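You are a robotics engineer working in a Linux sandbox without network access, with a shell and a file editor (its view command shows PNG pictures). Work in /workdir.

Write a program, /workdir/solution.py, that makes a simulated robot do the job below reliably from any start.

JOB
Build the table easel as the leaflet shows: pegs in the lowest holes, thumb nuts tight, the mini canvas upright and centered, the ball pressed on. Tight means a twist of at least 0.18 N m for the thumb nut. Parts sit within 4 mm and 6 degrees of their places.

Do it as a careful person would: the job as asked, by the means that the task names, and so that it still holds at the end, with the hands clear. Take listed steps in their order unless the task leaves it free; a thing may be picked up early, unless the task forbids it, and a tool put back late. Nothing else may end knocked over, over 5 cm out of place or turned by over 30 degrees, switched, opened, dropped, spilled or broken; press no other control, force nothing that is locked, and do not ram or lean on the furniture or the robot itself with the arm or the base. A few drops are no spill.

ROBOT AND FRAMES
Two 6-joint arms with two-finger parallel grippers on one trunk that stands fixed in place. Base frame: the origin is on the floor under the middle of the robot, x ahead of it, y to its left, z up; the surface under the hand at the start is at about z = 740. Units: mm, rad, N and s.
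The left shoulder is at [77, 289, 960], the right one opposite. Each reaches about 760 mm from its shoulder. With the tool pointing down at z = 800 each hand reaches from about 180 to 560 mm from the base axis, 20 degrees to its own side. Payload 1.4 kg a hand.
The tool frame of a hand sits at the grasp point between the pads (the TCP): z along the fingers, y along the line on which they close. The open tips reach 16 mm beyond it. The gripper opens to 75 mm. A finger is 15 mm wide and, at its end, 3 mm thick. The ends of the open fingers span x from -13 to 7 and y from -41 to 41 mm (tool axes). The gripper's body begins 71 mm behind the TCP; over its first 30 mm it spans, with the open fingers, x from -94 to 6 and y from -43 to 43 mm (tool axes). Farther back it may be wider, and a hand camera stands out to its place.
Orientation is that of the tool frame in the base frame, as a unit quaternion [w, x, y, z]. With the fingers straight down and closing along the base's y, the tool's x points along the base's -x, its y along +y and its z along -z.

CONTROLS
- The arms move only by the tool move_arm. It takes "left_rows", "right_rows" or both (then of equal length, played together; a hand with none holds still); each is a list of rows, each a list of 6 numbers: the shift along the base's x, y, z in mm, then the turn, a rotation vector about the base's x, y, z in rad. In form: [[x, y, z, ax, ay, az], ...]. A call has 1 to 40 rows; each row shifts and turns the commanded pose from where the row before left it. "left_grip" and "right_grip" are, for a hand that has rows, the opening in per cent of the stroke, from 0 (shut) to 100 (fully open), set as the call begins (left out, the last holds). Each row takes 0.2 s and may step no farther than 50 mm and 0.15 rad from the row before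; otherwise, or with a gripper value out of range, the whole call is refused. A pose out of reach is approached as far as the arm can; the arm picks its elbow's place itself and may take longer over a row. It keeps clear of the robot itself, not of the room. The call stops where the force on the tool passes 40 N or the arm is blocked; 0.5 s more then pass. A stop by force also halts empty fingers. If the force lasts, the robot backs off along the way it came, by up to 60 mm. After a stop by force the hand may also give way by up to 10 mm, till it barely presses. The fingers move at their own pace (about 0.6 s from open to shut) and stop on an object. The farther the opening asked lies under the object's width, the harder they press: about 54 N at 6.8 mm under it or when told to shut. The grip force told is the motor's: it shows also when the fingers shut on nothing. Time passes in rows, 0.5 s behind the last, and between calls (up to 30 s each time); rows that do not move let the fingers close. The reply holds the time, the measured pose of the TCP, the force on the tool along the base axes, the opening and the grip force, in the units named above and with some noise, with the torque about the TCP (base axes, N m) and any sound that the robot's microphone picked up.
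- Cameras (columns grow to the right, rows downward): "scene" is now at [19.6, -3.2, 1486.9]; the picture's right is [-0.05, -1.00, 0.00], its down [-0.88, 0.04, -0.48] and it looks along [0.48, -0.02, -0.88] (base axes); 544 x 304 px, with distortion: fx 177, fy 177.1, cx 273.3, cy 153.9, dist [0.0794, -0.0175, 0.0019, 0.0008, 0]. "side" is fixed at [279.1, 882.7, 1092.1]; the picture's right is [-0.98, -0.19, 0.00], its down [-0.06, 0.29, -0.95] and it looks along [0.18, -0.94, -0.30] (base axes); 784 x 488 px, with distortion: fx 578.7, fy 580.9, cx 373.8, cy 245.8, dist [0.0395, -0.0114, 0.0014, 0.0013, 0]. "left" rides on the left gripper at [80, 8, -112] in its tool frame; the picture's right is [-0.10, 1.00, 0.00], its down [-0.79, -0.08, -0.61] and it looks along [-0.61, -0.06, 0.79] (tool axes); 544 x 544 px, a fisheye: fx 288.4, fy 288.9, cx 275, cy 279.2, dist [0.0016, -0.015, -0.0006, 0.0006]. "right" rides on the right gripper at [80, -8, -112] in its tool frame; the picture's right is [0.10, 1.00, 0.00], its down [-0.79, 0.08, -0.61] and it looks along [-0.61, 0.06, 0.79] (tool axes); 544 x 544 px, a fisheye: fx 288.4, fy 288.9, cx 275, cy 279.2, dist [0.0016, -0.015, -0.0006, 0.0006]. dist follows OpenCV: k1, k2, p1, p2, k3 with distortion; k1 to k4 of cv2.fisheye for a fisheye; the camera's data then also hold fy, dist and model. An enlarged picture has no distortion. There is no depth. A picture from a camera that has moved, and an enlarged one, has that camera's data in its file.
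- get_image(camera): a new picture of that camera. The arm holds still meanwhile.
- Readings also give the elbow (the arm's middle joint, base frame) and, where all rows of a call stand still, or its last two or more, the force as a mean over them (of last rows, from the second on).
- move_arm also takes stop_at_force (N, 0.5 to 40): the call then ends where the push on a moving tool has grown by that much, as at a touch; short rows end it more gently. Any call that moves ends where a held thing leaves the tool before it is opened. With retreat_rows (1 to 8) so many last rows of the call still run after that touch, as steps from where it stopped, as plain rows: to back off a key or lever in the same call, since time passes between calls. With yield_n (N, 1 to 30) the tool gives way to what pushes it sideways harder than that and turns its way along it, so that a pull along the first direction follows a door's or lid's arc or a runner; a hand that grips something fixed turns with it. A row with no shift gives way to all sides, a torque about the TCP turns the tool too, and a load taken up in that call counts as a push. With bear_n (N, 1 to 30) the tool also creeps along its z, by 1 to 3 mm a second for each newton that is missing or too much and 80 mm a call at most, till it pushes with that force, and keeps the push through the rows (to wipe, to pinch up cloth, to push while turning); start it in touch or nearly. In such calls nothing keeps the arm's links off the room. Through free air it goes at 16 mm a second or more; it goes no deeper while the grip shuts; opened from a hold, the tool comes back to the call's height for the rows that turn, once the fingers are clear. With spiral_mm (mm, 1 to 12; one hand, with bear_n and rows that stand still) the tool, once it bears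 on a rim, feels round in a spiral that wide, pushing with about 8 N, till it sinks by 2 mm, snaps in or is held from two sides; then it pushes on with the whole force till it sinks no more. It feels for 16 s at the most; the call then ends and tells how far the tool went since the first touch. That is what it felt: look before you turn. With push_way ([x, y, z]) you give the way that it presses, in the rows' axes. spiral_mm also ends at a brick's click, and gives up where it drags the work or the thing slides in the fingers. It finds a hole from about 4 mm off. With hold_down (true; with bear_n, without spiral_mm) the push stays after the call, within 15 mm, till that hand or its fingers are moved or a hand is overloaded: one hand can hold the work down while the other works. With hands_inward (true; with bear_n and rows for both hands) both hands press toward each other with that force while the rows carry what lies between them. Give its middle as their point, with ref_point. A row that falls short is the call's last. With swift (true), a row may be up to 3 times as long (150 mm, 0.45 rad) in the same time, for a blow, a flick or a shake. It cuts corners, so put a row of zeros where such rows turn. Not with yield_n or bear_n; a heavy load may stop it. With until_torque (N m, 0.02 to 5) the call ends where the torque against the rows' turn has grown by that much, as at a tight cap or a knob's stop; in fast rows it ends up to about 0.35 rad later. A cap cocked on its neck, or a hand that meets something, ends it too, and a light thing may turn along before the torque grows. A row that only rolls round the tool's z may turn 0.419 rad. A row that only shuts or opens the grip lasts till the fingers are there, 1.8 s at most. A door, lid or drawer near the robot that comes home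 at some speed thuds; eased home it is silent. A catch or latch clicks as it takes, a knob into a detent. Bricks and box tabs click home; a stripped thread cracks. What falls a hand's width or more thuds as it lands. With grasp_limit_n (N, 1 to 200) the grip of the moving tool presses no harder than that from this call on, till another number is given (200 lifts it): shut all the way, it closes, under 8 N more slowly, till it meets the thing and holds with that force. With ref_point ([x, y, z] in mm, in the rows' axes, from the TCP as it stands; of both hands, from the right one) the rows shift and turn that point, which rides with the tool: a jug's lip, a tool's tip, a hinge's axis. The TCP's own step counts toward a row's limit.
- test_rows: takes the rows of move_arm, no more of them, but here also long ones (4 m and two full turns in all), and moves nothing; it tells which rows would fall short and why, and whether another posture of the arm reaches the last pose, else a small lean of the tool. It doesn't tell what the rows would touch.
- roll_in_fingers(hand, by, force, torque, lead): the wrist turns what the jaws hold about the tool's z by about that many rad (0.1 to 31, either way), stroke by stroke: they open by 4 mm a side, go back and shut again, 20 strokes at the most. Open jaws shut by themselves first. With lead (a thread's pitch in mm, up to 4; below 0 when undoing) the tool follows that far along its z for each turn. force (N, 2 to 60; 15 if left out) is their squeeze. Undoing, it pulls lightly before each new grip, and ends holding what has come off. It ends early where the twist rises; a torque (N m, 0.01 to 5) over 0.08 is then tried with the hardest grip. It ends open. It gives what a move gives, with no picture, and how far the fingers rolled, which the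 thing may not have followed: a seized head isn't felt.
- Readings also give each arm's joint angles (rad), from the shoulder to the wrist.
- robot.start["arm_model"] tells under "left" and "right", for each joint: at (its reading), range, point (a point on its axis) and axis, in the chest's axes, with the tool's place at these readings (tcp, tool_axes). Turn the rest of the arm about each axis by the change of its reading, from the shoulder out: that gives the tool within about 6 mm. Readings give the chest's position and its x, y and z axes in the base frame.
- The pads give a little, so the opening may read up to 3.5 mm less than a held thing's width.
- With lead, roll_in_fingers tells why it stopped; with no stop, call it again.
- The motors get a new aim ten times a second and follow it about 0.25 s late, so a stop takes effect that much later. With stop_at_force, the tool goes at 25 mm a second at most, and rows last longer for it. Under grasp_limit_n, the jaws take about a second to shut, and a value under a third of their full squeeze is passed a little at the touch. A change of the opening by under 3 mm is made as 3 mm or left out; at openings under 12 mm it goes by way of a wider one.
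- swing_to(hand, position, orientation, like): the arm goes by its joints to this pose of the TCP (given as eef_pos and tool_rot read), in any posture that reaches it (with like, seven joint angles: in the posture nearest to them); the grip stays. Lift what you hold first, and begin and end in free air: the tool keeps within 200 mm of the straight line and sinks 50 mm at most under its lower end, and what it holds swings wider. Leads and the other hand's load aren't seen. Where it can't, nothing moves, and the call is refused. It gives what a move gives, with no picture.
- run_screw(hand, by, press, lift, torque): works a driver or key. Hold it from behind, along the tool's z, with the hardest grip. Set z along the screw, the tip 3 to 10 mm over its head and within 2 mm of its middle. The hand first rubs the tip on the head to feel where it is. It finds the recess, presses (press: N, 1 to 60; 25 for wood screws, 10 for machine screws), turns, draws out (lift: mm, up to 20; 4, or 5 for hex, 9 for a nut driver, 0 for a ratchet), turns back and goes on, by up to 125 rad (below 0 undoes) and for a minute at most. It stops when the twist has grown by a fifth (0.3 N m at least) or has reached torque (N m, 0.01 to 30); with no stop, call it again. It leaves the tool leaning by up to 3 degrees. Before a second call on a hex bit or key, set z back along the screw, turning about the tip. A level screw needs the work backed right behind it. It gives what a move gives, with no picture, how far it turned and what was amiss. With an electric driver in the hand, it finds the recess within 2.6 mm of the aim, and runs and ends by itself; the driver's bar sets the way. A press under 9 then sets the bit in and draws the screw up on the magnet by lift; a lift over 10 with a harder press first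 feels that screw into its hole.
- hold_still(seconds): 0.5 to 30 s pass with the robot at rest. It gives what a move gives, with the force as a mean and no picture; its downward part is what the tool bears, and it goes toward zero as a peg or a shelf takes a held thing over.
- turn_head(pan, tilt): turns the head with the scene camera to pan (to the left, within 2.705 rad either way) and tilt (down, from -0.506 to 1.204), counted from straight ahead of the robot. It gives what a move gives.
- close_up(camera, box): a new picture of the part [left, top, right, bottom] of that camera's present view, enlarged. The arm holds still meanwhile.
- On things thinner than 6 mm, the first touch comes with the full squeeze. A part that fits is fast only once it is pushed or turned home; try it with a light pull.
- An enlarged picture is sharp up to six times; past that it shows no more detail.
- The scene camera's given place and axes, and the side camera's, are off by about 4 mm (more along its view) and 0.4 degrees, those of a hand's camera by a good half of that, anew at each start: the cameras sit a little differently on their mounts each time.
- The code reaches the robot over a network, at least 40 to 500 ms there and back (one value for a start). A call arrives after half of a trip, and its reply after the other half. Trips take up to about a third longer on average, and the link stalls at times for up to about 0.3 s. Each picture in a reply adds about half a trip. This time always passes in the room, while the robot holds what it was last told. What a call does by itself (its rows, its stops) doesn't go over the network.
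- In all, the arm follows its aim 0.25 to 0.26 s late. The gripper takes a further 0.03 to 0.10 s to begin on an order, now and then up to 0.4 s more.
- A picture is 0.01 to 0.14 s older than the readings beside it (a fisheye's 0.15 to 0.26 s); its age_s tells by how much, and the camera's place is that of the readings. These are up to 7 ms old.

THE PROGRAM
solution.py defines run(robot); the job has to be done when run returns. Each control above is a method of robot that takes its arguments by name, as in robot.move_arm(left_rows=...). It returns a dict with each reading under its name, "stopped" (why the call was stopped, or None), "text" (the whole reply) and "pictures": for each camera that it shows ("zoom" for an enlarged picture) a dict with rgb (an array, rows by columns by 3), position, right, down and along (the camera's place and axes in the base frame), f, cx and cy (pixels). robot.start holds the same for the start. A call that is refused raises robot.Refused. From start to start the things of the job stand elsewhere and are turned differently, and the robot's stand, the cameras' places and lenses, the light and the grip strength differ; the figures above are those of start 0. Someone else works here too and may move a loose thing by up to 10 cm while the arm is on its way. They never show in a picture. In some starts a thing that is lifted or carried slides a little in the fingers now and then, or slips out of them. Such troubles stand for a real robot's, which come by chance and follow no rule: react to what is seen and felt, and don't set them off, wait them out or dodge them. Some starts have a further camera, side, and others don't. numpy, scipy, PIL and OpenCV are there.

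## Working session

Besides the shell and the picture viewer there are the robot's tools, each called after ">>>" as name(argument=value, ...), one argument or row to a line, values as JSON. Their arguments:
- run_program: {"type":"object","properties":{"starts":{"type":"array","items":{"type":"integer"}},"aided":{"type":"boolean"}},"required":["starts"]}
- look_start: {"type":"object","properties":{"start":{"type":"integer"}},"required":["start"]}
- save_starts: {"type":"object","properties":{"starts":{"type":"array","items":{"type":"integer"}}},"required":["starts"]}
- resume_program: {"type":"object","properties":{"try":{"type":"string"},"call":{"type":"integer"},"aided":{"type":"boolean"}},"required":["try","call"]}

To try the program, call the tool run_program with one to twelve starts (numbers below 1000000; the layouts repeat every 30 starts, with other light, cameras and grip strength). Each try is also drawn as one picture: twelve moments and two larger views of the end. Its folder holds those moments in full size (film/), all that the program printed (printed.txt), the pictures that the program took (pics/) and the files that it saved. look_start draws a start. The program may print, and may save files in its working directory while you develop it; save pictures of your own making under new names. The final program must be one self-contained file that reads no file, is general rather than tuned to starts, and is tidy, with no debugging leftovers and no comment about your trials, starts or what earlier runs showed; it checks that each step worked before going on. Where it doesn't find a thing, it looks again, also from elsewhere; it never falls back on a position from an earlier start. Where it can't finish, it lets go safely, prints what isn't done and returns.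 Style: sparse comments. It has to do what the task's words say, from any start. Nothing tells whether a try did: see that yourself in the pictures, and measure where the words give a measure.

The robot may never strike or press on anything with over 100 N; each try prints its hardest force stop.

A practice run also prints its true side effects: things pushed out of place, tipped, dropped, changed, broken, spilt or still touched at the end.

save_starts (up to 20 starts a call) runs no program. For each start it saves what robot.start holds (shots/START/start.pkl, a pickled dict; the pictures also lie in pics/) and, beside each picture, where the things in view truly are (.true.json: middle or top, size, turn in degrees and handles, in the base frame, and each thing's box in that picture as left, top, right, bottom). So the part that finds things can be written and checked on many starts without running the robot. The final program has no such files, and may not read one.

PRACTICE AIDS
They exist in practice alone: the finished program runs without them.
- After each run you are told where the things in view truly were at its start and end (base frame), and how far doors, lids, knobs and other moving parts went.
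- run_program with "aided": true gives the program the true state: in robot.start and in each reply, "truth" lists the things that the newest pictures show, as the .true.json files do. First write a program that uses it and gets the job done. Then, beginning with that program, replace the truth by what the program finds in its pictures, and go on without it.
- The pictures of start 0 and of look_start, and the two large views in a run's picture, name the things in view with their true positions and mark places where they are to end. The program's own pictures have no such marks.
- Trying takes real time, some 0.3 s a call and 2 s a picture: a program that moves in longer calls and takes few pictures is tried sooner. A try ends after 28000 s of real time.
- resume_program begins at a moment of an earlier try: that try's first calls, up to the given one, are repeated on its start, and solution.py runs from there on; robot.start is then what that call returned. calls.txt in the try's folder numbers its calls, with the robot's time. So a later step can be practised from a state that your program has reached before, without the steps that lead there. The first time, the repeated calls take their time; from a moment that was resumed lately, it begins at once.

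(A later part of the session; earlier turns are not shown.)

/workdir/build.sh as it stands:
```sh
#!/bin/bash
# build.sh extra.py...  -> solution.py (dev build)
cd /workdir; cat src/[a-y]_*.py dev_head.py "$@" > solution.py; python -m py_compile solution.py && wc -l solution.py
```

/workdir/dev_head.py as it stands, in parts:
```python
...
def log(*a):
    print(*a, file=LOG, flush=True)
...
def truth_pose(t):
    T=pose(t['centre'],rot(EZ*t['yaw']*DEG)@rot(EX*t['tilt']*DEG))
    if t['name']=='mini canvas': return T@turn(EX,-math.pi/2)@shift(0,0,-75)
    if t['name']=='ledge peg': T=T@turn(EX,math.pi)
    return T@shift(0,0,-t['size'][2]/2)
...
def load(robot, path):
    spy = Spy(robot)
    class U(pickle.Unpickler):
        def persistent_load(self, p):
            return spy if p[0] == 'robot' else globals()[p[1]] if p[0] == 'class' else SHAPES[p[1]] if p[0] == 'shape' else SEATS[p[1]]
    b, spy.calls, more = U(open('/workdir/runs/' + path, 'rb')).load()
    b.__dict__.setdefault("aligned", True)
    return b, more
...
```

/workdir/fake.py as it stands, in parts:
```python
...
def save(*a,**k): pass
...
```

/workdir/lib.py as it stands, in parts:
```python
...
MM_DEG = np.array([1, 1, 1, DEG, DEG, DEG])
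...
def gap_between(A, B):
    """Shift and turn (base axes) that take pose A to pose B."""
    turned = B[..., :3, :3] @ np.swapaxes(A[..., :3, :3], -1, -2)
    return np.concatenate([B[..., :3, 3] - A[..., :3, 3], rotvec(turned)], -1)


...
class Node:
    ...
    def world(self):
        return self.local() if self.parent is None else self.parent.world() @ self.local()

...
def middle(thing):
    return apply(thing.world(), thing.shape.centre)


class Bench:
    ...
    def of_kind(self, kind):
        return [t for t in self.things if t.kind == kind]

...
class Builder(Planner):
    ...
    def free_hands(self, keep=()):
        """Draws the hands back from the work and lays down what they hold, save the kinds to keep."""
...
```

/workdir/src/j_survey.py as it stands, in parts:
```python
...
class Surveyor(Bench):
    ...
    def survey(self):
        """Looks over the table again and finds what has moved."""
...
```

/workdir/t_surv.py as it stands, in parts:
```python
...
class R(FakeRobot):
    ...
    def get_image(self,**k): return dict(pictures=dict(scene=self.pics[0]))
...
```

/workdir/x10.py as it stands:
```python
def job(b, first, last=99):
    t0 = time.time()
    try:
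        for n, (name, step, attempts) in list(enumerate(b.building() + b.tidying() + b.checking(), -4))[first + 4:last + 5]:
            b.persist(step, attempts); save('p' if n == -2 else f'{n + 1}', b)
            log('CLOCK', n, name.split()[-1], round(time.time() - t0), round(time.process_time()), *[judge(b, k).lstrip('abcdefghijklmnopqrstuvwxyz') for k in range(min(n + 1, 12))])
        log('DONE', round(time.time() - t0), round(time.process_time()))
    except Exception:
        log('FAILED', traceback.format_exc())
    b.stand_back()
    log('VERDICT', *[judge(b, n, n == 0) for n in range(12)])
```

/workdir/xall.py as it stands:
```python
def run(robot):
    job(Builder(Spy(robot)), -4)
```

>>> run_program(
  starts=[195,197,199,300,302,305],
  aided=true,
)

```text
start 195: the program ran to its end; ended at 320 s after 107 calls; force stops 0; side effects: none; picture: runs/074_start195/film.png
truly, at the start (base frame, mm): easel base middle [370.0, 235.0, 764.0], turned -169.0 degrees; easel upright middle [373.0, 481.0, 748.0], turned -4.0 degrees; ledge peg middle [528.0, 34.0, 747.0], turned 144.0 degrees; easel upright middle [454.0, 517.0, 748.0], turned 14.0 degrees; ledge peg middle [544.0, -110.0, 747.0], turned -32.0 degrees; canvas ledge middle [379.0, 33.0, 750.0], turned 11.0 degrees; cross rail middle [559.0, -227.0, 748.0], turned -113.0 degrees; easel mast middle [285.0, 540.0, 746.0], turned -13.0 degrees; mini canvas middle [577.0, 428.0, 821.0], turned -109.0 degrees; canvas clamp middle [582.0, 138.0, 753.0], turned 82.0 degrees; thumb nut middle [359.0, -72.0, 747.0], turned -97.0 degrees; thumb nut middle [242.0, -177.0, 747.0], turned 7.0 degrees; mast ball middle [325.0, -234.0, 751.0], turned 103.0 degrees; peg holder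 middle [310.0, -150.0, 755.0], turned -90.0 degrees; canvas holder middle [577.0, 428.0, 755.0], turned -109.0 degrees
truly, at the end (base frame, mm): easel base middle [370.0, 235.0, 764.0], turned -169.0 degrees; easel upright middle [373.0, 481.0, 748.0], turned -4.0 degrees; ledge peg middle [528.0, 34.0, 747.0], turned 144.0 degrees; easel upright middle [454.0, 517.0, 748.0], turned 14.0 degrees; ledge peg middle [544.0, -110.0, 747.0], turned -32.0 degrees; canvas ledge middle [379.0, 33.0, 750.0], turned 11.0 degrees; cross rail middle [559.0, -227.0, 748.0], turned -113.0 degrees; easel mast middle [285.0, 540.0, 746.0], turned -13.0 degrees; mini canvas middle [466.0, 413.0, 771.0], turned -116.0 degrees; canvas clamp middle [582.0, 138.0, 753.0], turned 82.0 degrees; thumb nut middle [359.0, -72.0, 747.0], turned -97.0 degrees; thumb nut middle [242.0, -177.0, 747.0], turned 7.0 degrees; mast ball middle [325.0, -234.0, 751.0], turned 103.0 degrees; canvas holder middle [577.0, 428.0, 755.0], turned -109.0 degrees; wine charm box middle [330.0, -590.0, 753.0], turned -82.0 degrees; varnish jar middle [330.0, -690.0, 760.0], turned -90.0 degrees

start 197: the program ran to its end; ended at 246 s after 86 calls; force stops 0; side effects: none; picture: runs/074_start197/film.png
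truly, at the start (base frame, mm): easel base middle [442.0, 79.0, 764.0], turned 174.0 degrees; easel upright middle [370.0, 305.0, 748.0], turned 3.0 degrees; ledge peg middle [334.0, -237.0, 747.0], turned 32.0 degrees; easel upright middle [489.0, 337.0, 748.0], turned -6.0 degrees; ledge peg middle [264.0, -238.0, 747.0], turned -79.0 degrees; canvas ledge middle [424.0, -142.0, 750.0], turned 3.0 degrees; cross rail middle [504.0, -234.0, 748.0], turned -5.0 degrees; easel mast middle [280.0, 235.0, 746.0], turned -7.0 degrees; mini canvas middle [597.0, 306.0, 821.0], turned -87.0 degrees; canvas clamp middle [526.0, -423.0, 753.0], turned -173.0 degrees; thumb nut middle [591.0, -104.0, 747.0], turned -102.0 degrees; thumb nut middle [417.0, -54.0, 747.0], turned 104.0 degrees; mast ball middle [289.0, -33.0, 751.0], turned -128.0 degrees; peg holder middle [310.0, -350.0, 755.0], turned -90.0 degrees
truly, at the end (base frame, mm): easel base middle [442.0, 79.0, 764.0], turned 174.0 degrees; easel upright middle [353.0, 304.0, 748.0], turned -90.0 degrees; ledge peg middle [334.0, -237.0, 747.0], turned 32.0 degrees; easel upright middle [489.0, 337.0, 748.0], turned -6.0 degrees; ledge peg middle [264.0, -238.0, 747.0], turned -79.0 degrees; canvas ledge middle [424.0, -142.0, 750.0], turned 3.0 degrees; cross rail middle [504.0, -234.0, 748.0], turned -5.0 degrees; easel mast middle [280.0, 235.0, 746.0], turned -7.0 degrees; mini canvas middle [404.0, 315.0, 765.0], turned -99.0 degrees; canvas clamp middle [526.0, -423.0, 753.0], turned -173.0 degrees; thumb nut middle [591.0, -104.0, 747.0], turned -102.0 degrees; thumb nut middle [417.0, -54.0, 747.0], turned 104.0 degrees; mast ball middle [289.0, -33.0, 751.0], turned -128.0 degrees; canvas holder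 middle [550.0, 303.0, 755.0], turned -87.0 degrees; peg holder middle [310.0, -350.0, 755.0], turned -90.0 degrees; wine charm box middle [330.0, -790.0, 753.0], turned -82.0 degrees

start 199: the program ran to its end; ended at 230 s after 86 calls; force stops 0; side effects: none; picture: runs/074_start199/film.png
truly, at the start (base frame, mm): easel base middle [454.0, 150.0, 764.0], turned -3.0 degrees; easel upright middle [367.0, 386.0, 748.0], turned 5.0 degrees; ledge peg middle [310.0, 7.0, 747.0], turned -16.0 degrees; easel upright middle [412.0, 395.0, 748.0], turned -2.0 degrees; ledge peg middle [414.0, -367.0, 747.0], turned -104.0 degrees; canvas ledge middle [516.0, -19.0, 750.0], turned 7.0 degrees; cross rail middle [389.0, -139.0, 748.0], turned -3.0 degrees; easel mast middle [296.0, 443.0, 746.0], turned -3.0 degrees; mini canvas middle [534.0, 419.0, 821.0], turned -121.0 degrees; canvas clamp middle [420.0, -301.0, 753.0], turned 165.0 degrees; thumb nut middle [338.0, -47.0, 747.0], turned 156.0 degrees; thumb nut middle [506.0, -241.0, 747.0], turned -18.0 degrees; mast ball middle [278.0, -60.0, 751.0], turned -42.0 degrees; peg holder middle [310.0, -250.0, 755.0], turned -90.0 degrees; canvas holder middle [534.0, 418.0, 755.0], turned -121.0 degrees
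truly, at the end (base frame, mm): easel base middle [454.0, 150.0, 764.0], turned -3.0 degrees; easel upright middle [367.0, 386.0, 748.0], turned 5.0 degrees; ledge peg middle [310.0, 7.0, 747.0], turned -16.0 degrees; easel upright middle [412.0, 395.0, 748.0], turned -2.0 degrees; ledge peg middle [414.0, -367.0, 747.0], turned -104.0 degrees; canvas ledge middle [516.0, -19.0, 750.0], turned 7.0 degrees; cross rail middle [389.0, -139.0, 748.0], turned -3.0 degrees; easel mast middle [296.0, 443.0, 746.0], turned -3.0 degrees; mini canvas middle [513.0, 351.0, 845.0], turned -137.0 degrees; canvas clamp middle [420.0, -301.0, 753.0], turned 165.0 degrees; thumb nut middle [338.0, -47.0, 747.0], turned 156.0 degrees; thumb nut middle [506.0, -241.0, 747.0], turned -18.0 degrees; mast ball middle [278.0, -60.0, 751.0], turned -42.0 degrees; canvas holder middle [534.0, 418.0, 755.0], turned -121.0 degrees; wine charm box middle [330.0, -690.0, 753.0], turned -82.0 degrees; peg holder middle [310.0, -250.0, 755.0], turned -90.0 degrees

start 300: the program ran to its end; ended at 393 s after 121 calls; force stops 0; side effects: none; picture: runs/074_start300/film.png
truly, at the start (base frame, mm): easel base middle [558.0, 5.0, 764.0], turned 171.0 degrees; easel upright middle [430.0, 271.0, 748.0], turned 2.0 degrees; ledge peg middle [523.0, -274.0, 747.0], turned -21.0 degrees; easel upright middle [465.0, 286.0, 748.0], turned 0.0 degrees; ledge peg middle [379.0, -59.0, 747.0], turned 47.0 degrees; canvas ledge middle [422.0, -468.0, 750.0], turned 13.0 degrees; cross rail middle [606.0, -392.0, 748.0], turned -120.0 degrees; easel mast middle [350.0, 282.0, 746.0], turned 9.0 degrees; mini canvas middle [553.0, 322.0, 821.0], turned -78.0 degrees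; canvas clamp middle [584.0, -149.0, 753.0], turned -62.0 degrees; thumb nut middle [455.0, -226.0, 747.0], turned 110.0 degrees; thumb nut middle [311.0, -239.0, 747.0], turned -123.0 degrees; mast ball middle [330.0, 52.0, 751.0], turned 50.0 degrees; peg holder middle [360.0, -350.0, 755.0], turned -90.0 degrees; canvas holder middle [554.0, 322.0, 755.0], turned -78.0 degrees
truly, at the end (base frame, mm): easel base middle [558.0, 5.0, 764.0], turned 171.0 degrees; easel upright middle [429.0, 271.0, 748.0], turned 3.0 degrees; ledge peg middle [523.0, -274.0, 747.0], turned -21.0 degrees; easel upright middle [465.0, 286.0, 748.0], turned 0.0 degrees; ledge peg middle [379.0, -59.0, 747.0], turned 47.0 degrees; canvas ledge middle [422.0, -468.0, 750.0], turned 13.0 degrees; cross rail middle [606.0, -392.0, 748.0], turned -120.0 degrees; easel mast middle [350.0, 282.0, 746.0], turned 9.0 degrees; mini canvas middle [445.0, 296.0, 772.0], turned -79.0 degrees; canvas clamp middle [584.0, -149.0, 753.0], turned -62.0 degrees; thumb nut middle [455.0, -226.0, 747.0], turned 110.0 degrees; thumb nut middle [311.0, -239.0, 747.0], turned -123.0 degrees; mast ball middle [330.0, 52.0, 751.0], turned 50.0 degrees; canvas holder middle [522.0, 316.0, 755.0], turned -77.0 degrees; leaflet middle [828.0, -134.0, 873.0], turned -94.0 degrees

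start 302: the program ran to its end; ended at 282 s after 84 calls; force stops 0; side effects: none; picture: runs/074_start302/film.png
truly, at the start (base frame, mm): easel base middle [517.0, 111.0, 764.0], turned -87.0 degrees; easel upright middle [418.0, 458.0, 748.0], turned -3.0 degrees; ledge peg middle [388.0, -104.0, 747.0], turned 152.0 degrees; easel upright middle [565.0, 393.0, 748.0], turned -6.0 degrees; ledge peg middle [440.0, -213.0, 747.0], turned 76.0 degrees; canvas ledge middle [533.0, -51.0, 750.0], turned 3.0 degrees; cross rail middle [580.0, -152.0, 748.0], turned -13.0 degrees; easel mast middle [347.0, 341.0, 746.0], turned -3.0 degrees; mini canvas middle [720.0, 381.0, 821.0], turned -85.0 degrees; canvas clamp middle [296.0, -122.0, 753.0], turned -178.0 degrees; thumb nut middle [362.0, -42.0, 747.0], turned -45.0 degrees; thumb nut middle [469.0, -362.0, 747.0], turned -4.0 degrees; mast ball middle [523.0, -291.0, 751.0], turned -48.0 degrees; peg holder middle [360.0, -250.0, 755.0], turned -90.0 degrees
truly, at the end (base frame, mm): easel base middle [517.0, 111.0, 764.0], turned -87.0 degrees; easel upright middle [418.0, 458.0, 748.0], turned -3.0 degrees; ledge peg middle [388.0, -104.0, 747.0], turned 152.0 degrees; easel upright middle [509.0, 388.0, 748.0], turned 5.0 degrees; ledge peg middle [440.0, -213.0, 747.0], turned 76.0 degrees; canvas ledge middle [533.0, -51.0, 750.0], turned 3.0 degrees; cross rail middle [580.0, -152.0, 748.0], turned -13.0 degrees; easel mast middle [347.0, 341.0, 746.0], turned -3.0 degrees; mini canvas middle [553.0, 366.0, 821.0], turned -85.0 degrees; canvas clamp middle [296.0, -122.0, 753.0], turned -178.0 degrees; thumb nut middle [362.0, -42.0, 747.0], turned -45.0 degrees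; thumb nut middle [469.0, -362.0, 747.0], turned -4.0 degrees; mast ball middle [523.0, -291.0, 751.0], turned -48.0 degrees; canvas holder middle [554.0, 366.0, 755.0], turned -85.0 degrees; peg holder middle [360.0, -250.0, 755.0], turned -90.0 degrees; wine charm box middle [380.0, -690.0, 753.0], turned -82.0 degrees

start 305: the program ran to its end; ended at 336 s after 121 calls; force stops 0; side effects: none; picture: runs/074_start305/film.png
truly, at the start (base frame, mm): easel base middle [536.0, 175.0, 764.0], turned 61.0 degrees; easel upright middle [392.0, 445.0, 748.0], turned -10.0 degrees; ledge peg middle [371.0, 83.0, 747.0], turned 152.0 degrees; easel upright middle [457.0, 476.0, 748.0], turned 1.0 degrees; ledge peg middle [315.0, 114.0, 747.0], turned 146.0 degrees; canvas ledge middle [472.0, -24.0, 750.0], turned 2.0 degrees; cross rail middle [481.0, -147.0, 748.0], turned 5.0 degrees; easel mast middle [337.0, 494.0, 746.0], turned 2.0 degrees; mini canvas middle [611.0, 493.0, 821.0], turned -63.0 degrees; canvas clamp middle [297.0, -127.0, 753.0], turned -4.0 degrees; thumb nut middle [618.0, -210.0, 747.0], turned 117.0 degrees; thumb nut middle [480.0, -233.0, 747.0], turned -147.0 degrees; mast ball middle [620.0, -64.0, 751.0], turned -145.0 degrees; wine charm box middle [380.0, -640.0, 753.0], turned -82.0 degrees; peg holder middle [360.0, -200.0, 755.0], turned -90.0 degrees; varnish jar middle [380.0, -740.0, 760.0], turned -90.0 degrees
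truly, at the end (base frame, mm): easel base middle [572.0, 210.0, 764.0], turned 70.0 degrees; easel upright middle [392.0, 445.0, 748.0], turned -10.0 degrees; ledge peg middle [371.0, 83.0, 747.0], turned 152.0 degrees; easel upright middle [443.0, 473.0, 748.0], turned 20.0 degrees; ledge peg middle [315.0, 114.0, 747.0], turned 146.0 degrees; canvas ledge middle [472.0, -24.0, 750.0], turned 2.0 degrees; cross rail middle [481.0, -147.0, 748.0], turned 5.0 degrees; easel mast middle [337.0, 494.0, 746.0], turned 2.0 degrees; mini canvas middle [405.0, 405.0, 769.0], turned -77.0 degrees; canvas clamp middle [297.0, -127.0, 753.0], turned -4.0 degrees; thumb nut middle [618.0, -210.0, 747.0], turned 117.0 degrees; thumb nut middle [480.0, -233.0, 747.0], turned -147.0 degrees; mast ball middle [620.0, -64.0, 751.0], turned -145.0 degrees; canvas holder middle [517.0, 446.0, 755.0], turned -61.0 degrees; wine charm box middle [380.0, -640.0, 753.0], turned -82.0 degrees; varnish jar middle [380.0, -740.0, 760.0], turned -90.0 degrees
```

```bash
cd /workdir; for d in runs/074_*; do echo "== $d"; grep -e ^CANVAS -e '^LEANS' -e ^TRUTH -e ^MINE -e TROUBLE $d/log.txt | cut -c1-220; done
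```

```text
== runs/074_start195
CANVAS guess [0.34386079744540043, 0.6005232196446527, 0.5993745515708253, 0.31815871880937724] [483.34 440.16 749.02] [ 0. -1.  0.]
LEANS canvas [483.34 440.16 749.02] [ 0. -1.  0.] 0.0 0
LEANS canvas [467.65 422.07 771.67] [0.05 0.99 0.14] 38.49525655316571 2
TRUTH [([466.0, 413.0, 771.0], -116.0, 171)] [('holder', [577.0, 428.0, 755.0], -109.0, 0)]
MINE [467.65 422.07 771.67] [[0.44, -0.15, 0.89], [0.9, 0.02, -0.44], [0.05, 0.99, 0.14]] ERR [array([-131.45,   74.49,    1.66,    0.89,    4.6 , -179.85])]
== runs/074_start197
CANVAS guess [0.2713879888415586, 0.4910535215236843, 0.4894718648198927, 0.2190784855663771] [420.2  325.18 749.02] [ 0. -1.  0.]
LEANS canvas [408.91 315.46 761.44] [0. 1. 0.] 13.049058824257296 2
TRUTH [([404.0, 315.0, 765.0], -99.0, 180)] [('holder', [550.0, 303.0, 755.0], -87.0, 0)]
MINE [408.91 315.46 761.44] [[-0.16, 0.0, -0.99], [-0.99, 0.0, 0.16], [0.0, 1.0, 0.0]] ERR [array([ 4.81, -0.15, -3.79, -0.21,  0.2 , -0.47])]
== runs/074_start199
CANVAS guess [0.5613073979591836, 0.45902394106813993] [533.68 367.17 815.  ] [0. 0. 1.]
LEANS canvas [507.77 346.7  845.  ] [0. 0. 1.] 30.061485904208066 3
TRUTH [([513.0, 351.0, 845.0], -137.0, 90)] [('holder', [534.0, 418.0, 755.0], -121.0, 0)]
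MINE [507.77 346.7  845.  ] [[-0.74, 0.67, -0.0], [-0.67, -0.74, 0.0], [0.0, 0.0, 1.0]] ERR [array([-5.22, -4.36,  0.  , -0.07, -0.02, -0.75])]
== runs/074_start300
CANVAS guess [0.15133170724869283, 0.11690185648727577] [388.9  273.97 815.  ] [0. 0. 1.]
LEANS canvas [388.9  273.97 815.  ] [0. 0. 1.] 0.0 0
LEANS canvas [456.57 302.92 749.02] [0. 1. 0.] 0.0 0
TRUTH [([445.0, 296.0, 772.0], -79.0, 170)] [('holder', [522.0, 316.0, 755.0], -77.0, 0)]
MINE [456.57 302.92 749.02] [[-0.19, -0.0, 0.98], [0.98, -0.0, 0.19], [0.0, 1.0, 0.0]] ERR [array([-134.64,  -21.07,   -9.98,   15.38,    2.94,  178.99])]
== runs/074_start302
CANVAS guess [0.40820187020767107, 0.28197252516240245, 0.28197252516240245, 0.3149274126546854] [546.44 360.7  815.  ] [0. 0. 1.]
LEANS canvas [544.45 358.4  820.24] [-0.    0.01  1.  ] 5.683442927807772 2
TRUTH [([553.0, 366.0, 821.0], -85.0, 90)] [('holder', [554.0, 366.0, 755.0], -85.0, 0)]
MINE [544.45 358.4  820.24] [[0.08, 1.0, -0.01], [-1.0, 0.08, -0.0], [-0.0, 0.01, 1.0]] ERR [array([-8.12, -7.29, -0.75,  0.23, -0.35, -0.16])]
== runs/074_start305
TROUBLE the right hand's camera doesn't find the parts where the head saw them 
CANVAS guess [0.3100534197721159, 0.40591854222174617, 0.40196431685893297, 0.2885962487157165] [427.92 421.39 749.02] [ 0. -1.  0.]
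LEANS canvas [414.65 411.22 768.61] [-0.15  0.99 -0.07] 39.59960759371251 2
TRUTH [([405.0, 405.0, 769.0], -77.0, 171)] [('holder', [517.0, 446.0, 755.0], -61.0, 0)]
MINE [414.65 411.22 768.61] [[0.22, -0.04, -0.97], [-0.96, -0.16, -0.21], [-0.15, 0.99, -0.07]] ERR [array([ 10.57,   5.52,  16.56,  11.1 , -10.82,  -1.05])]
```

```bash
cd /workdir; grep -n -e SAVED -e TROUBLE runs/070_start189/log.txt | tail -12; grep -n -e SAVED -e TROUBLE runs/062_start114/log.txt | tail -12
cat > x25.py <<'E'
def compare(b):
    tr = [t for t in b.robot.get_image(camera='scene').get('truth', []) if t['name'] == 'mini canvas']
    log('TRUTH', [(t['centre'], t['yaw'], t['tilt']) for t in tr])
    for c in b.of_kind('canvas'):
        log('MINE', middle(c), c.world()[:3, :3].round(2).tolist(), 'ERR', [gap_between(truth_pose(t), c.world()) / MM_DEG for t in tr])
def run(robot):
    b, more = load(robot, '070_start189/state_t704.pkl')
    b.free_hands(); b.survey(); compare(b); save('s', b)
    job(b, 9)
E
./build.sh x10.py x25.py
```

```text
1053:TROUBLE the canvas lies so that it can't be taken 
1054:SAVED t869 call 869
1232:TROUBLE the canvas can't be found 
1233:SAVED t939 call 939
1392:TROUBLE the canvas can't be found 
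1393:SAVED t1008 call 1008
1538:TROUBLE the canvas can't be found 
1539:SAVED t1078 call 1078
1688:TROUBLE the canvas can't be found 
1689:SAVED t1146 call 1146
1720:TROUBLE the canvas lies so that it can't be taken 
1721:SAVED t1155 call 1155
824:TROUBLE the canvas lies so that it can't be taken 
825:SAVED t808 call 808
832:TROUBLE the canvas lies so that it can't be taken 
833:SAVED t816 call 816
840:TROUBLE the canvas lies so that it can't be taken 
841:SAVED t824 call 824
848:TROUBLE the canvas lies so that it can't be taken 
849:SAVED t831 call 831
856:TROUBLE the canvas lies so that it can't be taken 
857:SAVED t838 call 838
864:TROUBLE the canvas lies so that it can't be taken 
865:SAVED t845 call 845
3186 solution.py
```

>>> resume_program(
  try="070_start189",
  call=704,
  aided=true,
)

```text
start 189: the program ran to its end; ended at 2073 s after 178 calls; force stops 0; side effects: none; picture: runs/075_start189/film.png
truly, at the start (base frame, mm): easel base middle [402.0, 237.0, 764.0], turned -124.0 degrees; easel upright middle [498.0, 482.0, 748.0], turned -1.0 degrees; ledge peg middle [312.0, -65.0, 747.0], turned 113.0 degrees; easel upright middle [407.0, 483.0, 748.0], turned 9.0 degrees; ledge peg middle [618.0, -172.0, 747.0], turned -94.0 degrees; canvas ledge middle [430.0, 24.0, 750.0], turned -167.0 degrees; cross rail middle [435.0, -72.0, 748.0], turned 178.0 degrees; easel mast middle [329.0, 561.0, 746.0], turned 1.0 degrees; mini canvas middle [678.0, 510.0, 821.0], turned -118.0 degrees; canvas clamp middle [363.0, -250.0, 753.0], turned -109.0 degrees; thumb nut middle [630.0, 191.0, 747.0], turned -11.0 degrees; thumb nut middle [650.0, -69.0, 747.0], turned -12.0 degrees; mast ball middle [645.0, 244.0, 751.0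], turned 34.0 degrees; wine charm box middle [380.0, -590.0, 753.0], turned -82.0 degrees; peg holder middle [360.0, -150.0, 755.0], turned -90.0 degrees; varnish jar middle [380.0, -690.0, 760.0], turned -90.0 degrees
truly, at the end (base frame, mm): easel base middle [392.0, 120.0, 764.0], turned -180.0 degrees; easel upright middle [327.0, 131.0, 848.0], turned -1.0 degrees; ledge peg middle [457.0, 143.0, 803.0], turned 178.0 degrees; easel upright middle [457.0, 132.0, 848.0], turned 0.0 degrees; ledge peg middle [327.0, 144.0, 803.0], turned 173.0 degrees; canvas ledge middle [392.0, 150.0, 821.0], turned -180.0 degrees; cross rail middle [392.0, 118.0, 916.0], turned -180.0 degrees; easel mast middle [392.0, 123.0, 887.0], turned 0.0 degrees; mini canvas middle [391.0, 146.0, 898.0], turned -180.0 degrees; canvas clamp middle [393.0, 119.0, 976.0], turned -180.0 degrees; thumb nut middle [327.0, 116.0, 931.0], turned 5.0 degrees; thumb nut middle [457.0, 117.0, 930.0], turned -58.0 degrees; mast ball middle [393.0, 99.0, 1014.0], turned 24.0 degrees; wine charm box middle [380.0, -590.0, 753.0], turned -82.0 degrees; varnish jar middle [380.0, -690.0, 760.0], turned -90.0 degrees; brush box middle [490.0, -630.0, 751.0], turned -92.0 degrees
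```

```bash
cd /workdir; grep -e ^CANVAS -e '^LEANS' -e ^TRUTH -e ^MINE -e TROUBLE -e ^DIRECT -e ^STAGED -e ^CLOCK -e VERDICT -e ^DONE runs/075_start189/log.txt | cut -c1-220; grep -n -e SAVED -e TROUBLE runs/062_start114/log.txt | tail -28 | head -12; sed -i "s#070_start189/state_t704#062_start114/state_t742#" x25.py; ./build.sh x10.py x25.py
```

```text
CANVAS guess [0.5822909620305285, -0.2864405215475453, -0.2864405215475453, 0.4924055829228243] [ 581.43 -188.5   815.  ] [0. 0. 1.]
LEANS canvas [ 572.93 -182.66  815.  ] [0. 0. 1.] 0.0 2
TRUTH [([567.0, -184.0, 815.0], 139.0, 90)]
MINE [ 572.93 -182.66  815.  ] [[-0.75, -0.66, 0.0], [0.66, -0.75, 0.0], [0.0, 0.0, 1.0]] ERR [array([ 5.95,  1.36,  0.  , -0.  ,  0.  , -0.39])]
DIRECT canvas right 2.3 [[0.87, 0.0, -0.5, 59.0], [0.0, -1.0, 0.0, 0.0], [-0.5, -0.0, -0.87, 139.93]]
CLOCK 9 canvas 53 18 [0,0,0] [0,1,0] [0,-1,0] [0,-2,-1] [0,0,-1] [1,2,1] [0,0,0] [0,1,1] [0,2,0] [1,3,-1]
DIRECT clamp right 1.79 [[0.71, 0.0, -0.71, 5.66], [0.0, -1.0, 0.0, 0.0], [-0.71, -0.0, -0.71, 24.66]]
CLOCK 10 clamp 102 26 [0,0,0] [0,1,0] [0,-1,0] [0,-2,-1] [0,0,-1] [1,2,1] [0,1,0] [0,1,0] [0,2,0] [1,3,-1] [-1,3,-1]
DIRECT ball left 0.97 [[-0.56, 0.71, 0.43, -3.98], [0.56, 0.71, -0.43, 3.98], [-0.61, 0.0, -0.79, 18.34]]
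CLOCK 11 ball 169 32 [0,1,0] [0,2,0] [0,-1,0] [0,-2,-1] [0,0,-1] [0,3,0] [0,2,0] [0,2,0] [0,3,0] [1,4,-1] [-1,5,-1] [0,6,-1]
CLOCK 12 back 169 32 [0,1,0] [0,2,0] [0,-1,0] [0,-2,-1] [0,0,-1] [0,3,0] [0,2,0] [0,2,0] [0,3,0] [1,4,-1] [-1,5,-1] [0,6,-1]
CLOCK 13 canvas 186 40 [0,0,0] [0,1,0] [0,-1,0] [0,-2,-1] [0,0,-1] [0,2,1] [0,0,0] [0,1,1] [0,2,0] [1,3,-1] [-1,3,-1] [-1,3,-2]
CLOCK 14 clamp 193 44 [0,0,0] [0,1,0] [0,-1,0] [0,-2,-1] [0,0,-1] [0,2,1] [0,0,0] [0,1,1] [0,2,0] [1,3,-1] [-1,3,-1] [-1,3,-2]
CLOCK 15 ball 199 46 [0,0,0] [0,1,0] [0,-1,0] [0,-2,-1] [0,0,-1] [0,2,1] [0,0,0] [0,1,1] [0,2,0] [1,3,-1] [-1,3,-1] [-1,3,-2]
DONE 199 46
VERDICT upright[0,0,0] upright[0,1,0] peg[0,-1,0] peg[0,-2,-1] ledge[0,0,-1] rail[0,2,1] nut[0,0,0] nut[0,1,1] mast[0,2,0] canvas[1,3,-1] clamp[-1,3,-1] ball[-1,3,-2]
358:SAVED 3h297 call 297
386:SAVED 4 call 334
409:SAVED 4h366 call 366
429:SAVED 5 call 395
443:SAVED 5h412 call 412
482:SAVED 6 call 488
497:SAVED 6h502 call 502
563:SAVED 7 call 578
577:SAVED 7h593 call 593
653:SAVED 8 call 675
669:SAVED 8h692 call 692
695:SAVED 9 call 729
3186 solution.py
```

>>> resume_program(
  try="062_start114",
  call=742,
  aided=true,
)

```text
start 114: the program ran to its end; ended at 2544 s after 290 calls; force stops 0; side effects: none; picture: runs/076_start114/film.png
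truly, at the start (base frame, mm): easel base middle [496.0, 146.0, 764.0], turned -163.0 degrees; easel upright middle [458.0, 436.0, 748.0], turned -9.0 degrees; ledge peg middle [703.0, -92.0, 747.0], turned 29.0 degrees; easel upright middle [561.0, 399.0, 748.0], turned 14.0 degrees; ledge peg middle [569.0, -5.0, 747.0], turned -40.0 degrees; canvas ledge middle [725.0, 152.0, 750.0], turned -92.0 degrees; cross rail middle [442.0, -75.0, 748.0], turned 58.0 degrees; easel mast middle [384.0, 447.0, 746.0], turned 6.0 degrees; mini canvas middle [711.0, 424.0, 821.0], turned -52.0 degrees; canvas clamp middle [554.0, -183.0, 753.0], turned -149.0 degrees; thumb nut middle [659.0, -173.0, 747.0], turned -153.0 degrees; thumb nut middle [644.0, -2.0, 747.0], turned 156.0 degrees; mast ball middle [516.0, -284.0, 751.0], turned 156.0 degrees; peg holder middle [410.0, -250.0, 755.0], turned -90.0 degrees; wine charm box middle [430.0, -690.0, 753.0], turned -82.0 degrees
truly, at the end (base frame, mm): easel base middle [438.0, -50.0, 764.0], turned -106.0 degrees; easel upright middle [410.0, -109.0, 848.0], turned 74.0 degrees; ledge peg middle [398.0, -106.0, 803.0], turned -128.0 degrees; easel upright middle [445.0, 16.0, 848.0], turned 73.0 degrees; ledge peg middle [432.0, 20.0, 803.0], turned -111.0 degrees; canvas ledge middle [409.0, -41.0, 821.0], turned -106.0 degrees; cross rail middle [440.0, -50.0, 916.0], turned 75.0 degrees; easel mast middle [435.0, -49.0, 887.0], turned 74.0 degrees; mini canvas middle [413.0, -43.0, 898.0], turned -106.0 degrees; canvas clamp middle [438.0, -50.0, 976.0], turned -106.0 degrees; thumb nut middle [459.0, 12.0, 931.0], turned -107.0 degrees; thumb nut middle [424.0, -113.0, 931.0], turned 93.0 degrees; mast ball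 middle [458.0, -55.0, 1015.0], turned -136.0 degrees; peg holder middle [410.0, -250.0, 755.0], turned -90.0 degrees; wine charm box middle [430.0, -690.0, 753.0], turned -82.0 degrees
```

```bash
cd /workdir; grep -e ^CANVAS -e '^LEANS' -e ^TRUTH -e ^MINE -e TROUBLE -e ^DIRECT -e ^STAGED -e ^CLOCK -e VERDICT -e ^DONE -e ^put -e ^hold -e ^shut -e '#' runs/076_start114/log.txt | cut -c1-200 | head -70
```

```text
CANVAS guess [0.6932216213250925, 0.7615902615902616, 0.7651869158878505, 0.5812282734646581] [525.9  307.92 749.02] [0. 1. 0.]
LEANS canvas [519.74 302.9  749.02] [ 0.  1. -0.] 0.0 5
TRUTH [([519.0, 303.0, 749.0], -53.0, 180)]
MINE [519.74 302.9  749.02] [[0.6, -0.0, -0.8], [-0.8, 0.0, -0.6], [-0.0, 1.0, 0.0]] ERR [array([ 0.83, -0.21,  0.  ,  0.  , -0.  , -0.11])]
DIRECT canvas left 1000.0 [[0.0, 1.0, 0.0, -83.5], [-0.79, 0.0, -0.61, 11.87], [-0.61, 0.0, 0.79, 68.65]]
STAGED False None
shut 31.3 33 [-1.57  0.11  0.71]
hold canvas 0.97 [-0.18 -0.67 -0.71  0.55  0.06 -0.1 ] 31.3
hold canvas 0.96 [-0.01  0.15 -0.71  0.42  0.06  0.  ] 31.3
put None [ 1.1  -0.53  1.23] [ 0.37 -0.25 -0.1   0.23 -0.21 -0.16]
DIRECT canvas left 1000.0 [[0.0, 1.0, 0.0, -83.5], [-0.79, 0.0, -0.61, 11.87], [-0.61, 0.0, 0.79, 68.65]]
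STAGED False ('left', np.float64(5.75), array([409.41, 309.54, 740.  ]))
shut 31.5 33 [-1.82  0.94  0.97]
hold canvas 0.9 [-0.57  0.71  1.65 -0.5  -0.15  0.2 ] 31.5
hold canvas 0.97 [-0.86  0.04  1.25 -0.44 -0.32  0.3 ] 31.5
put None [-0.38  0.53  1.64] [-0.75  0.05 -0.51 -0.12  0.46  0.32]
DIRECT canvas left 1.99 [[-0.5, 0.0, 0.87, -39.93], [0.0, 1.0, 0.0, 0.0], [-0.87, 0.0, -0.5, 137.0]]
shut 17.4 18 [ 0.13 -0.46  0.52]
hold canvas 0.98 [-1.68  0.03  1.03  0.26 -0.52  0.21] 17.4
hold canvas 0.93 [-0.61  0.02 -0.13  0.22  0.09  0.25] 17.4
shut 17.4 18 [-2.4  -0.88 -0.08]
CLOCK 9 canvas 175 35 [0,0,0] [-1,1,0] [-1,-3,-1] [0,-1,0] [-1,0,-1] [-1,1,1] [0,0,1] [-1,1,1] [0,2,0] [0,3,-1]
DIRECT clamp right 1.05 [[0.0, -1.0, 0.0, 0.0], [-0.71, 0.0, 0.71, 6.34], [-0.71, -0.0, -0.71, 24.66]]
shut 49.4 50 [-1.14 -0.47  0.88]
hold clamp 0.94 [ 0.21  0.55  0.08 -0.6   0.09 -0.9 ] 49.4
hold clamp 0.41 [-0.07 -1.78 -2.9  -2.96 -0.05  0.1 ] 49.4
hold clamp 0.91 [-0.12 -2.88 -6.11  8.94 -0.28 -0.02] 49.4
TROUBLE the clamp is held badly 
hold clamp 0.96 [-0.16  0.03 -0.   -0.01 -0.34  0.02] 49.4
put None [-1.91  0.55  3.01] [-1.43 -1.01 -0.45 -0.14  0.19  0.09]
LEANS clamp [ 529.51 -379.37  753.5 ] [ 0. -0.  1.] 0.0 5
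DIRECT clamp right 1.04 [[0.0, -1.0, 0.0, 0.0], [-0.71, 0.0, 0.71, 6.34], [-0.71, -0.0, -0.71, 24.66]]
shut 49.4 50 [-0.24 -0.4   0.96]
hold clamp 0.96 [-0.47 -0.35  0.6  -0.82 -0.12  0.29] 49.4
hold clamp 0.91 [-0.24 -0.16 -0.03  0.02  0.07 -0.01] 49.4
CLOCK 10 clamp 300 61 [0,0,0] [-1,1,0] [-1,-3,-1] [0,-1,0] [-1,0,-1] [-1,1,1] [0,0,1] [-1,2,1] [0,2,0] [0,4,-1] [-1,4,-1]
DIRECT ball right 0.97 [[-0.79, 0.0, 0.61, -5.64], [0.0, 1.0, 0.0, 0.0], [-0.61, 0.0, -0.79, 18.34]]
shut 23.7 26 [-0.68  0.32  1.25]
hold ball 0.88 [-2.08  0.13  0.15  0.03 -1.18  0.02] 23.7
hold ball 0.92 [ 0.09  0.14 -0.07 -0.05 -0.09  0.04] 23.7
   # 998 move_arm heard: snap
CLOCK 11 ball 371 66 [0,0,0] [-1,1,0] [-1,-2,-1] [0,-1,0] [-1,1,-1] [-1,2,1] [0,1,0] [-1,2,0] [0,2,0] [0,4,-1] [0,5,-1] [0,5,-2]
CLOCK 12 back 379 67 [0,0,0] [-1,1,0] [-1,-3,-1] [0,-1,0] [-1,0,-1] [-1,1,1] [0,0,1] [-1,1,1] [0,2,0] [0,3,-1] [0,2,-1] [-1,3,-1]
CLOCK 13 canvas 392 72 [0,0,0] [-1,1,0] [-1,-3,-1] [0,-1,0] [-1,0,-1] [-1,1,1] [0,0,1] [-1,1,1] [0,2,0] [0,3,-1] [0,2,-1] [-1,3,-1]
CLOCK 14 clamp 397 75 [0,0,0] [-1,1,0] [-1,-3,-1] [0,-1,0] [-1,0,-1] [-1,1,1] [0,0,1] [-1,1,1] [0,2,0] [0,3,-1] [0,2,-1] [-1,3,-1]
CLOCK 15 ball 402 77 [0,0,0] [-1,1,0] [-1,-3,-1] [0,-1,0] [-1,0,-1] [-1,1,1] [0,0,1] [-1,1,1] [0,2,0] [0,3,-1] [0,2,-1] [-1,3,-1]
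DONE 402 77
VERDICT upright[0,0,0] upright[-1,1,0] peg[-1,-3,-1] peg[0,-1,0] ledge[-1,0,-1] rail[-1,1,1] nut[0,0,1] nut[-1,1,1] mast[0,2,0] canvas[0,3,-1] clamp[0,2,-1] ball[-1,3,-1]
```

View /workdir/runs/076_start114/film.png

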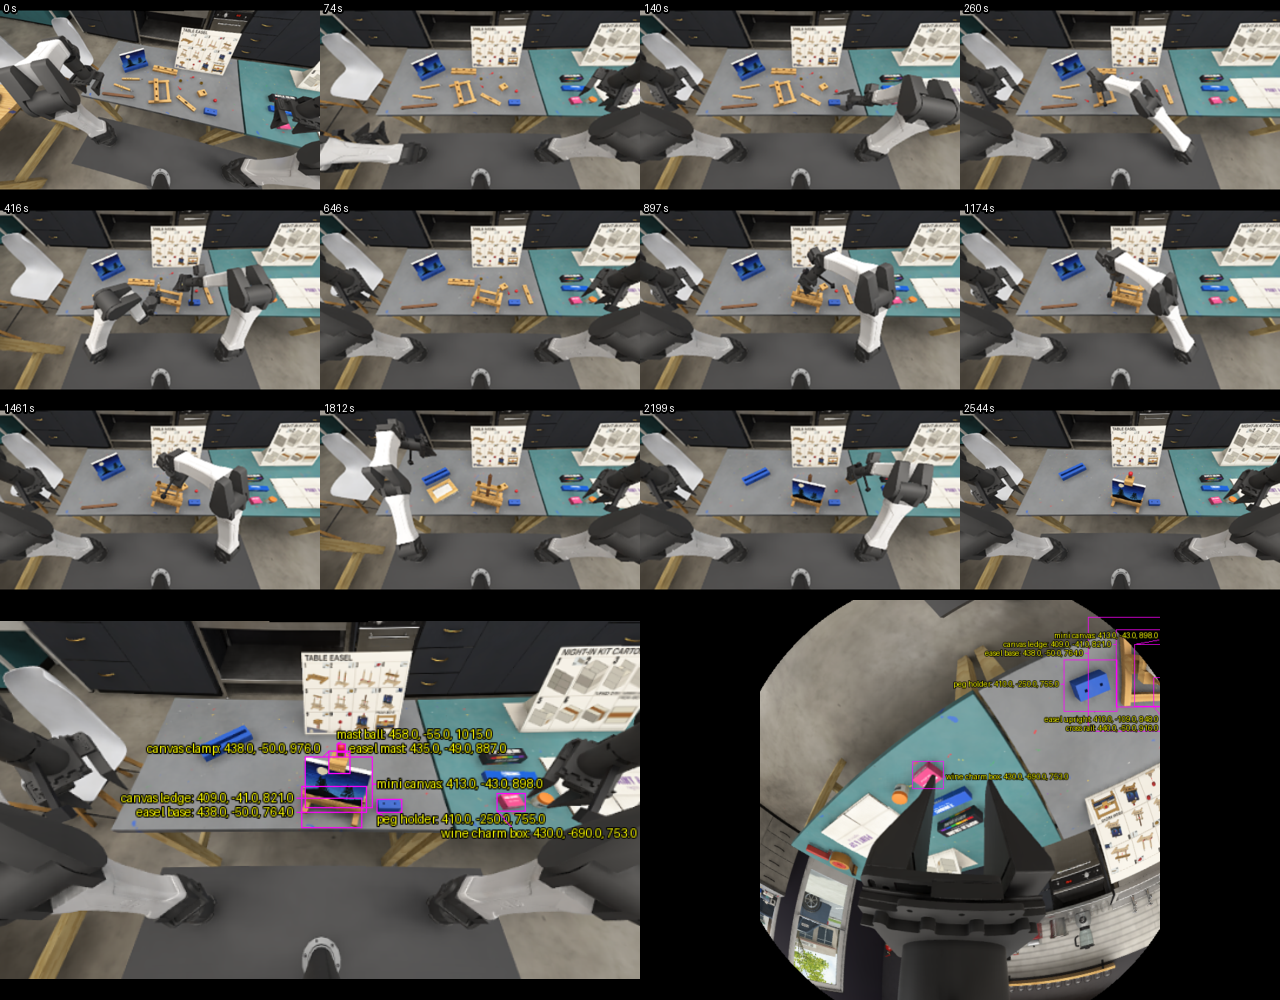

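```bash
cd /workdir; cat src/[a-y]_*.py > lib.py; python final.py tmp/f.py; ./build.sh x10.py xall.py; cp -r src old/src_077; df -h /workdir | tail -1
```

```text
undefined set()
unused globals [] ['numpy']
unused attrs set()
3042 lines
3179 solution.py
/dev/vda        252G   56G   26G  69% /
```

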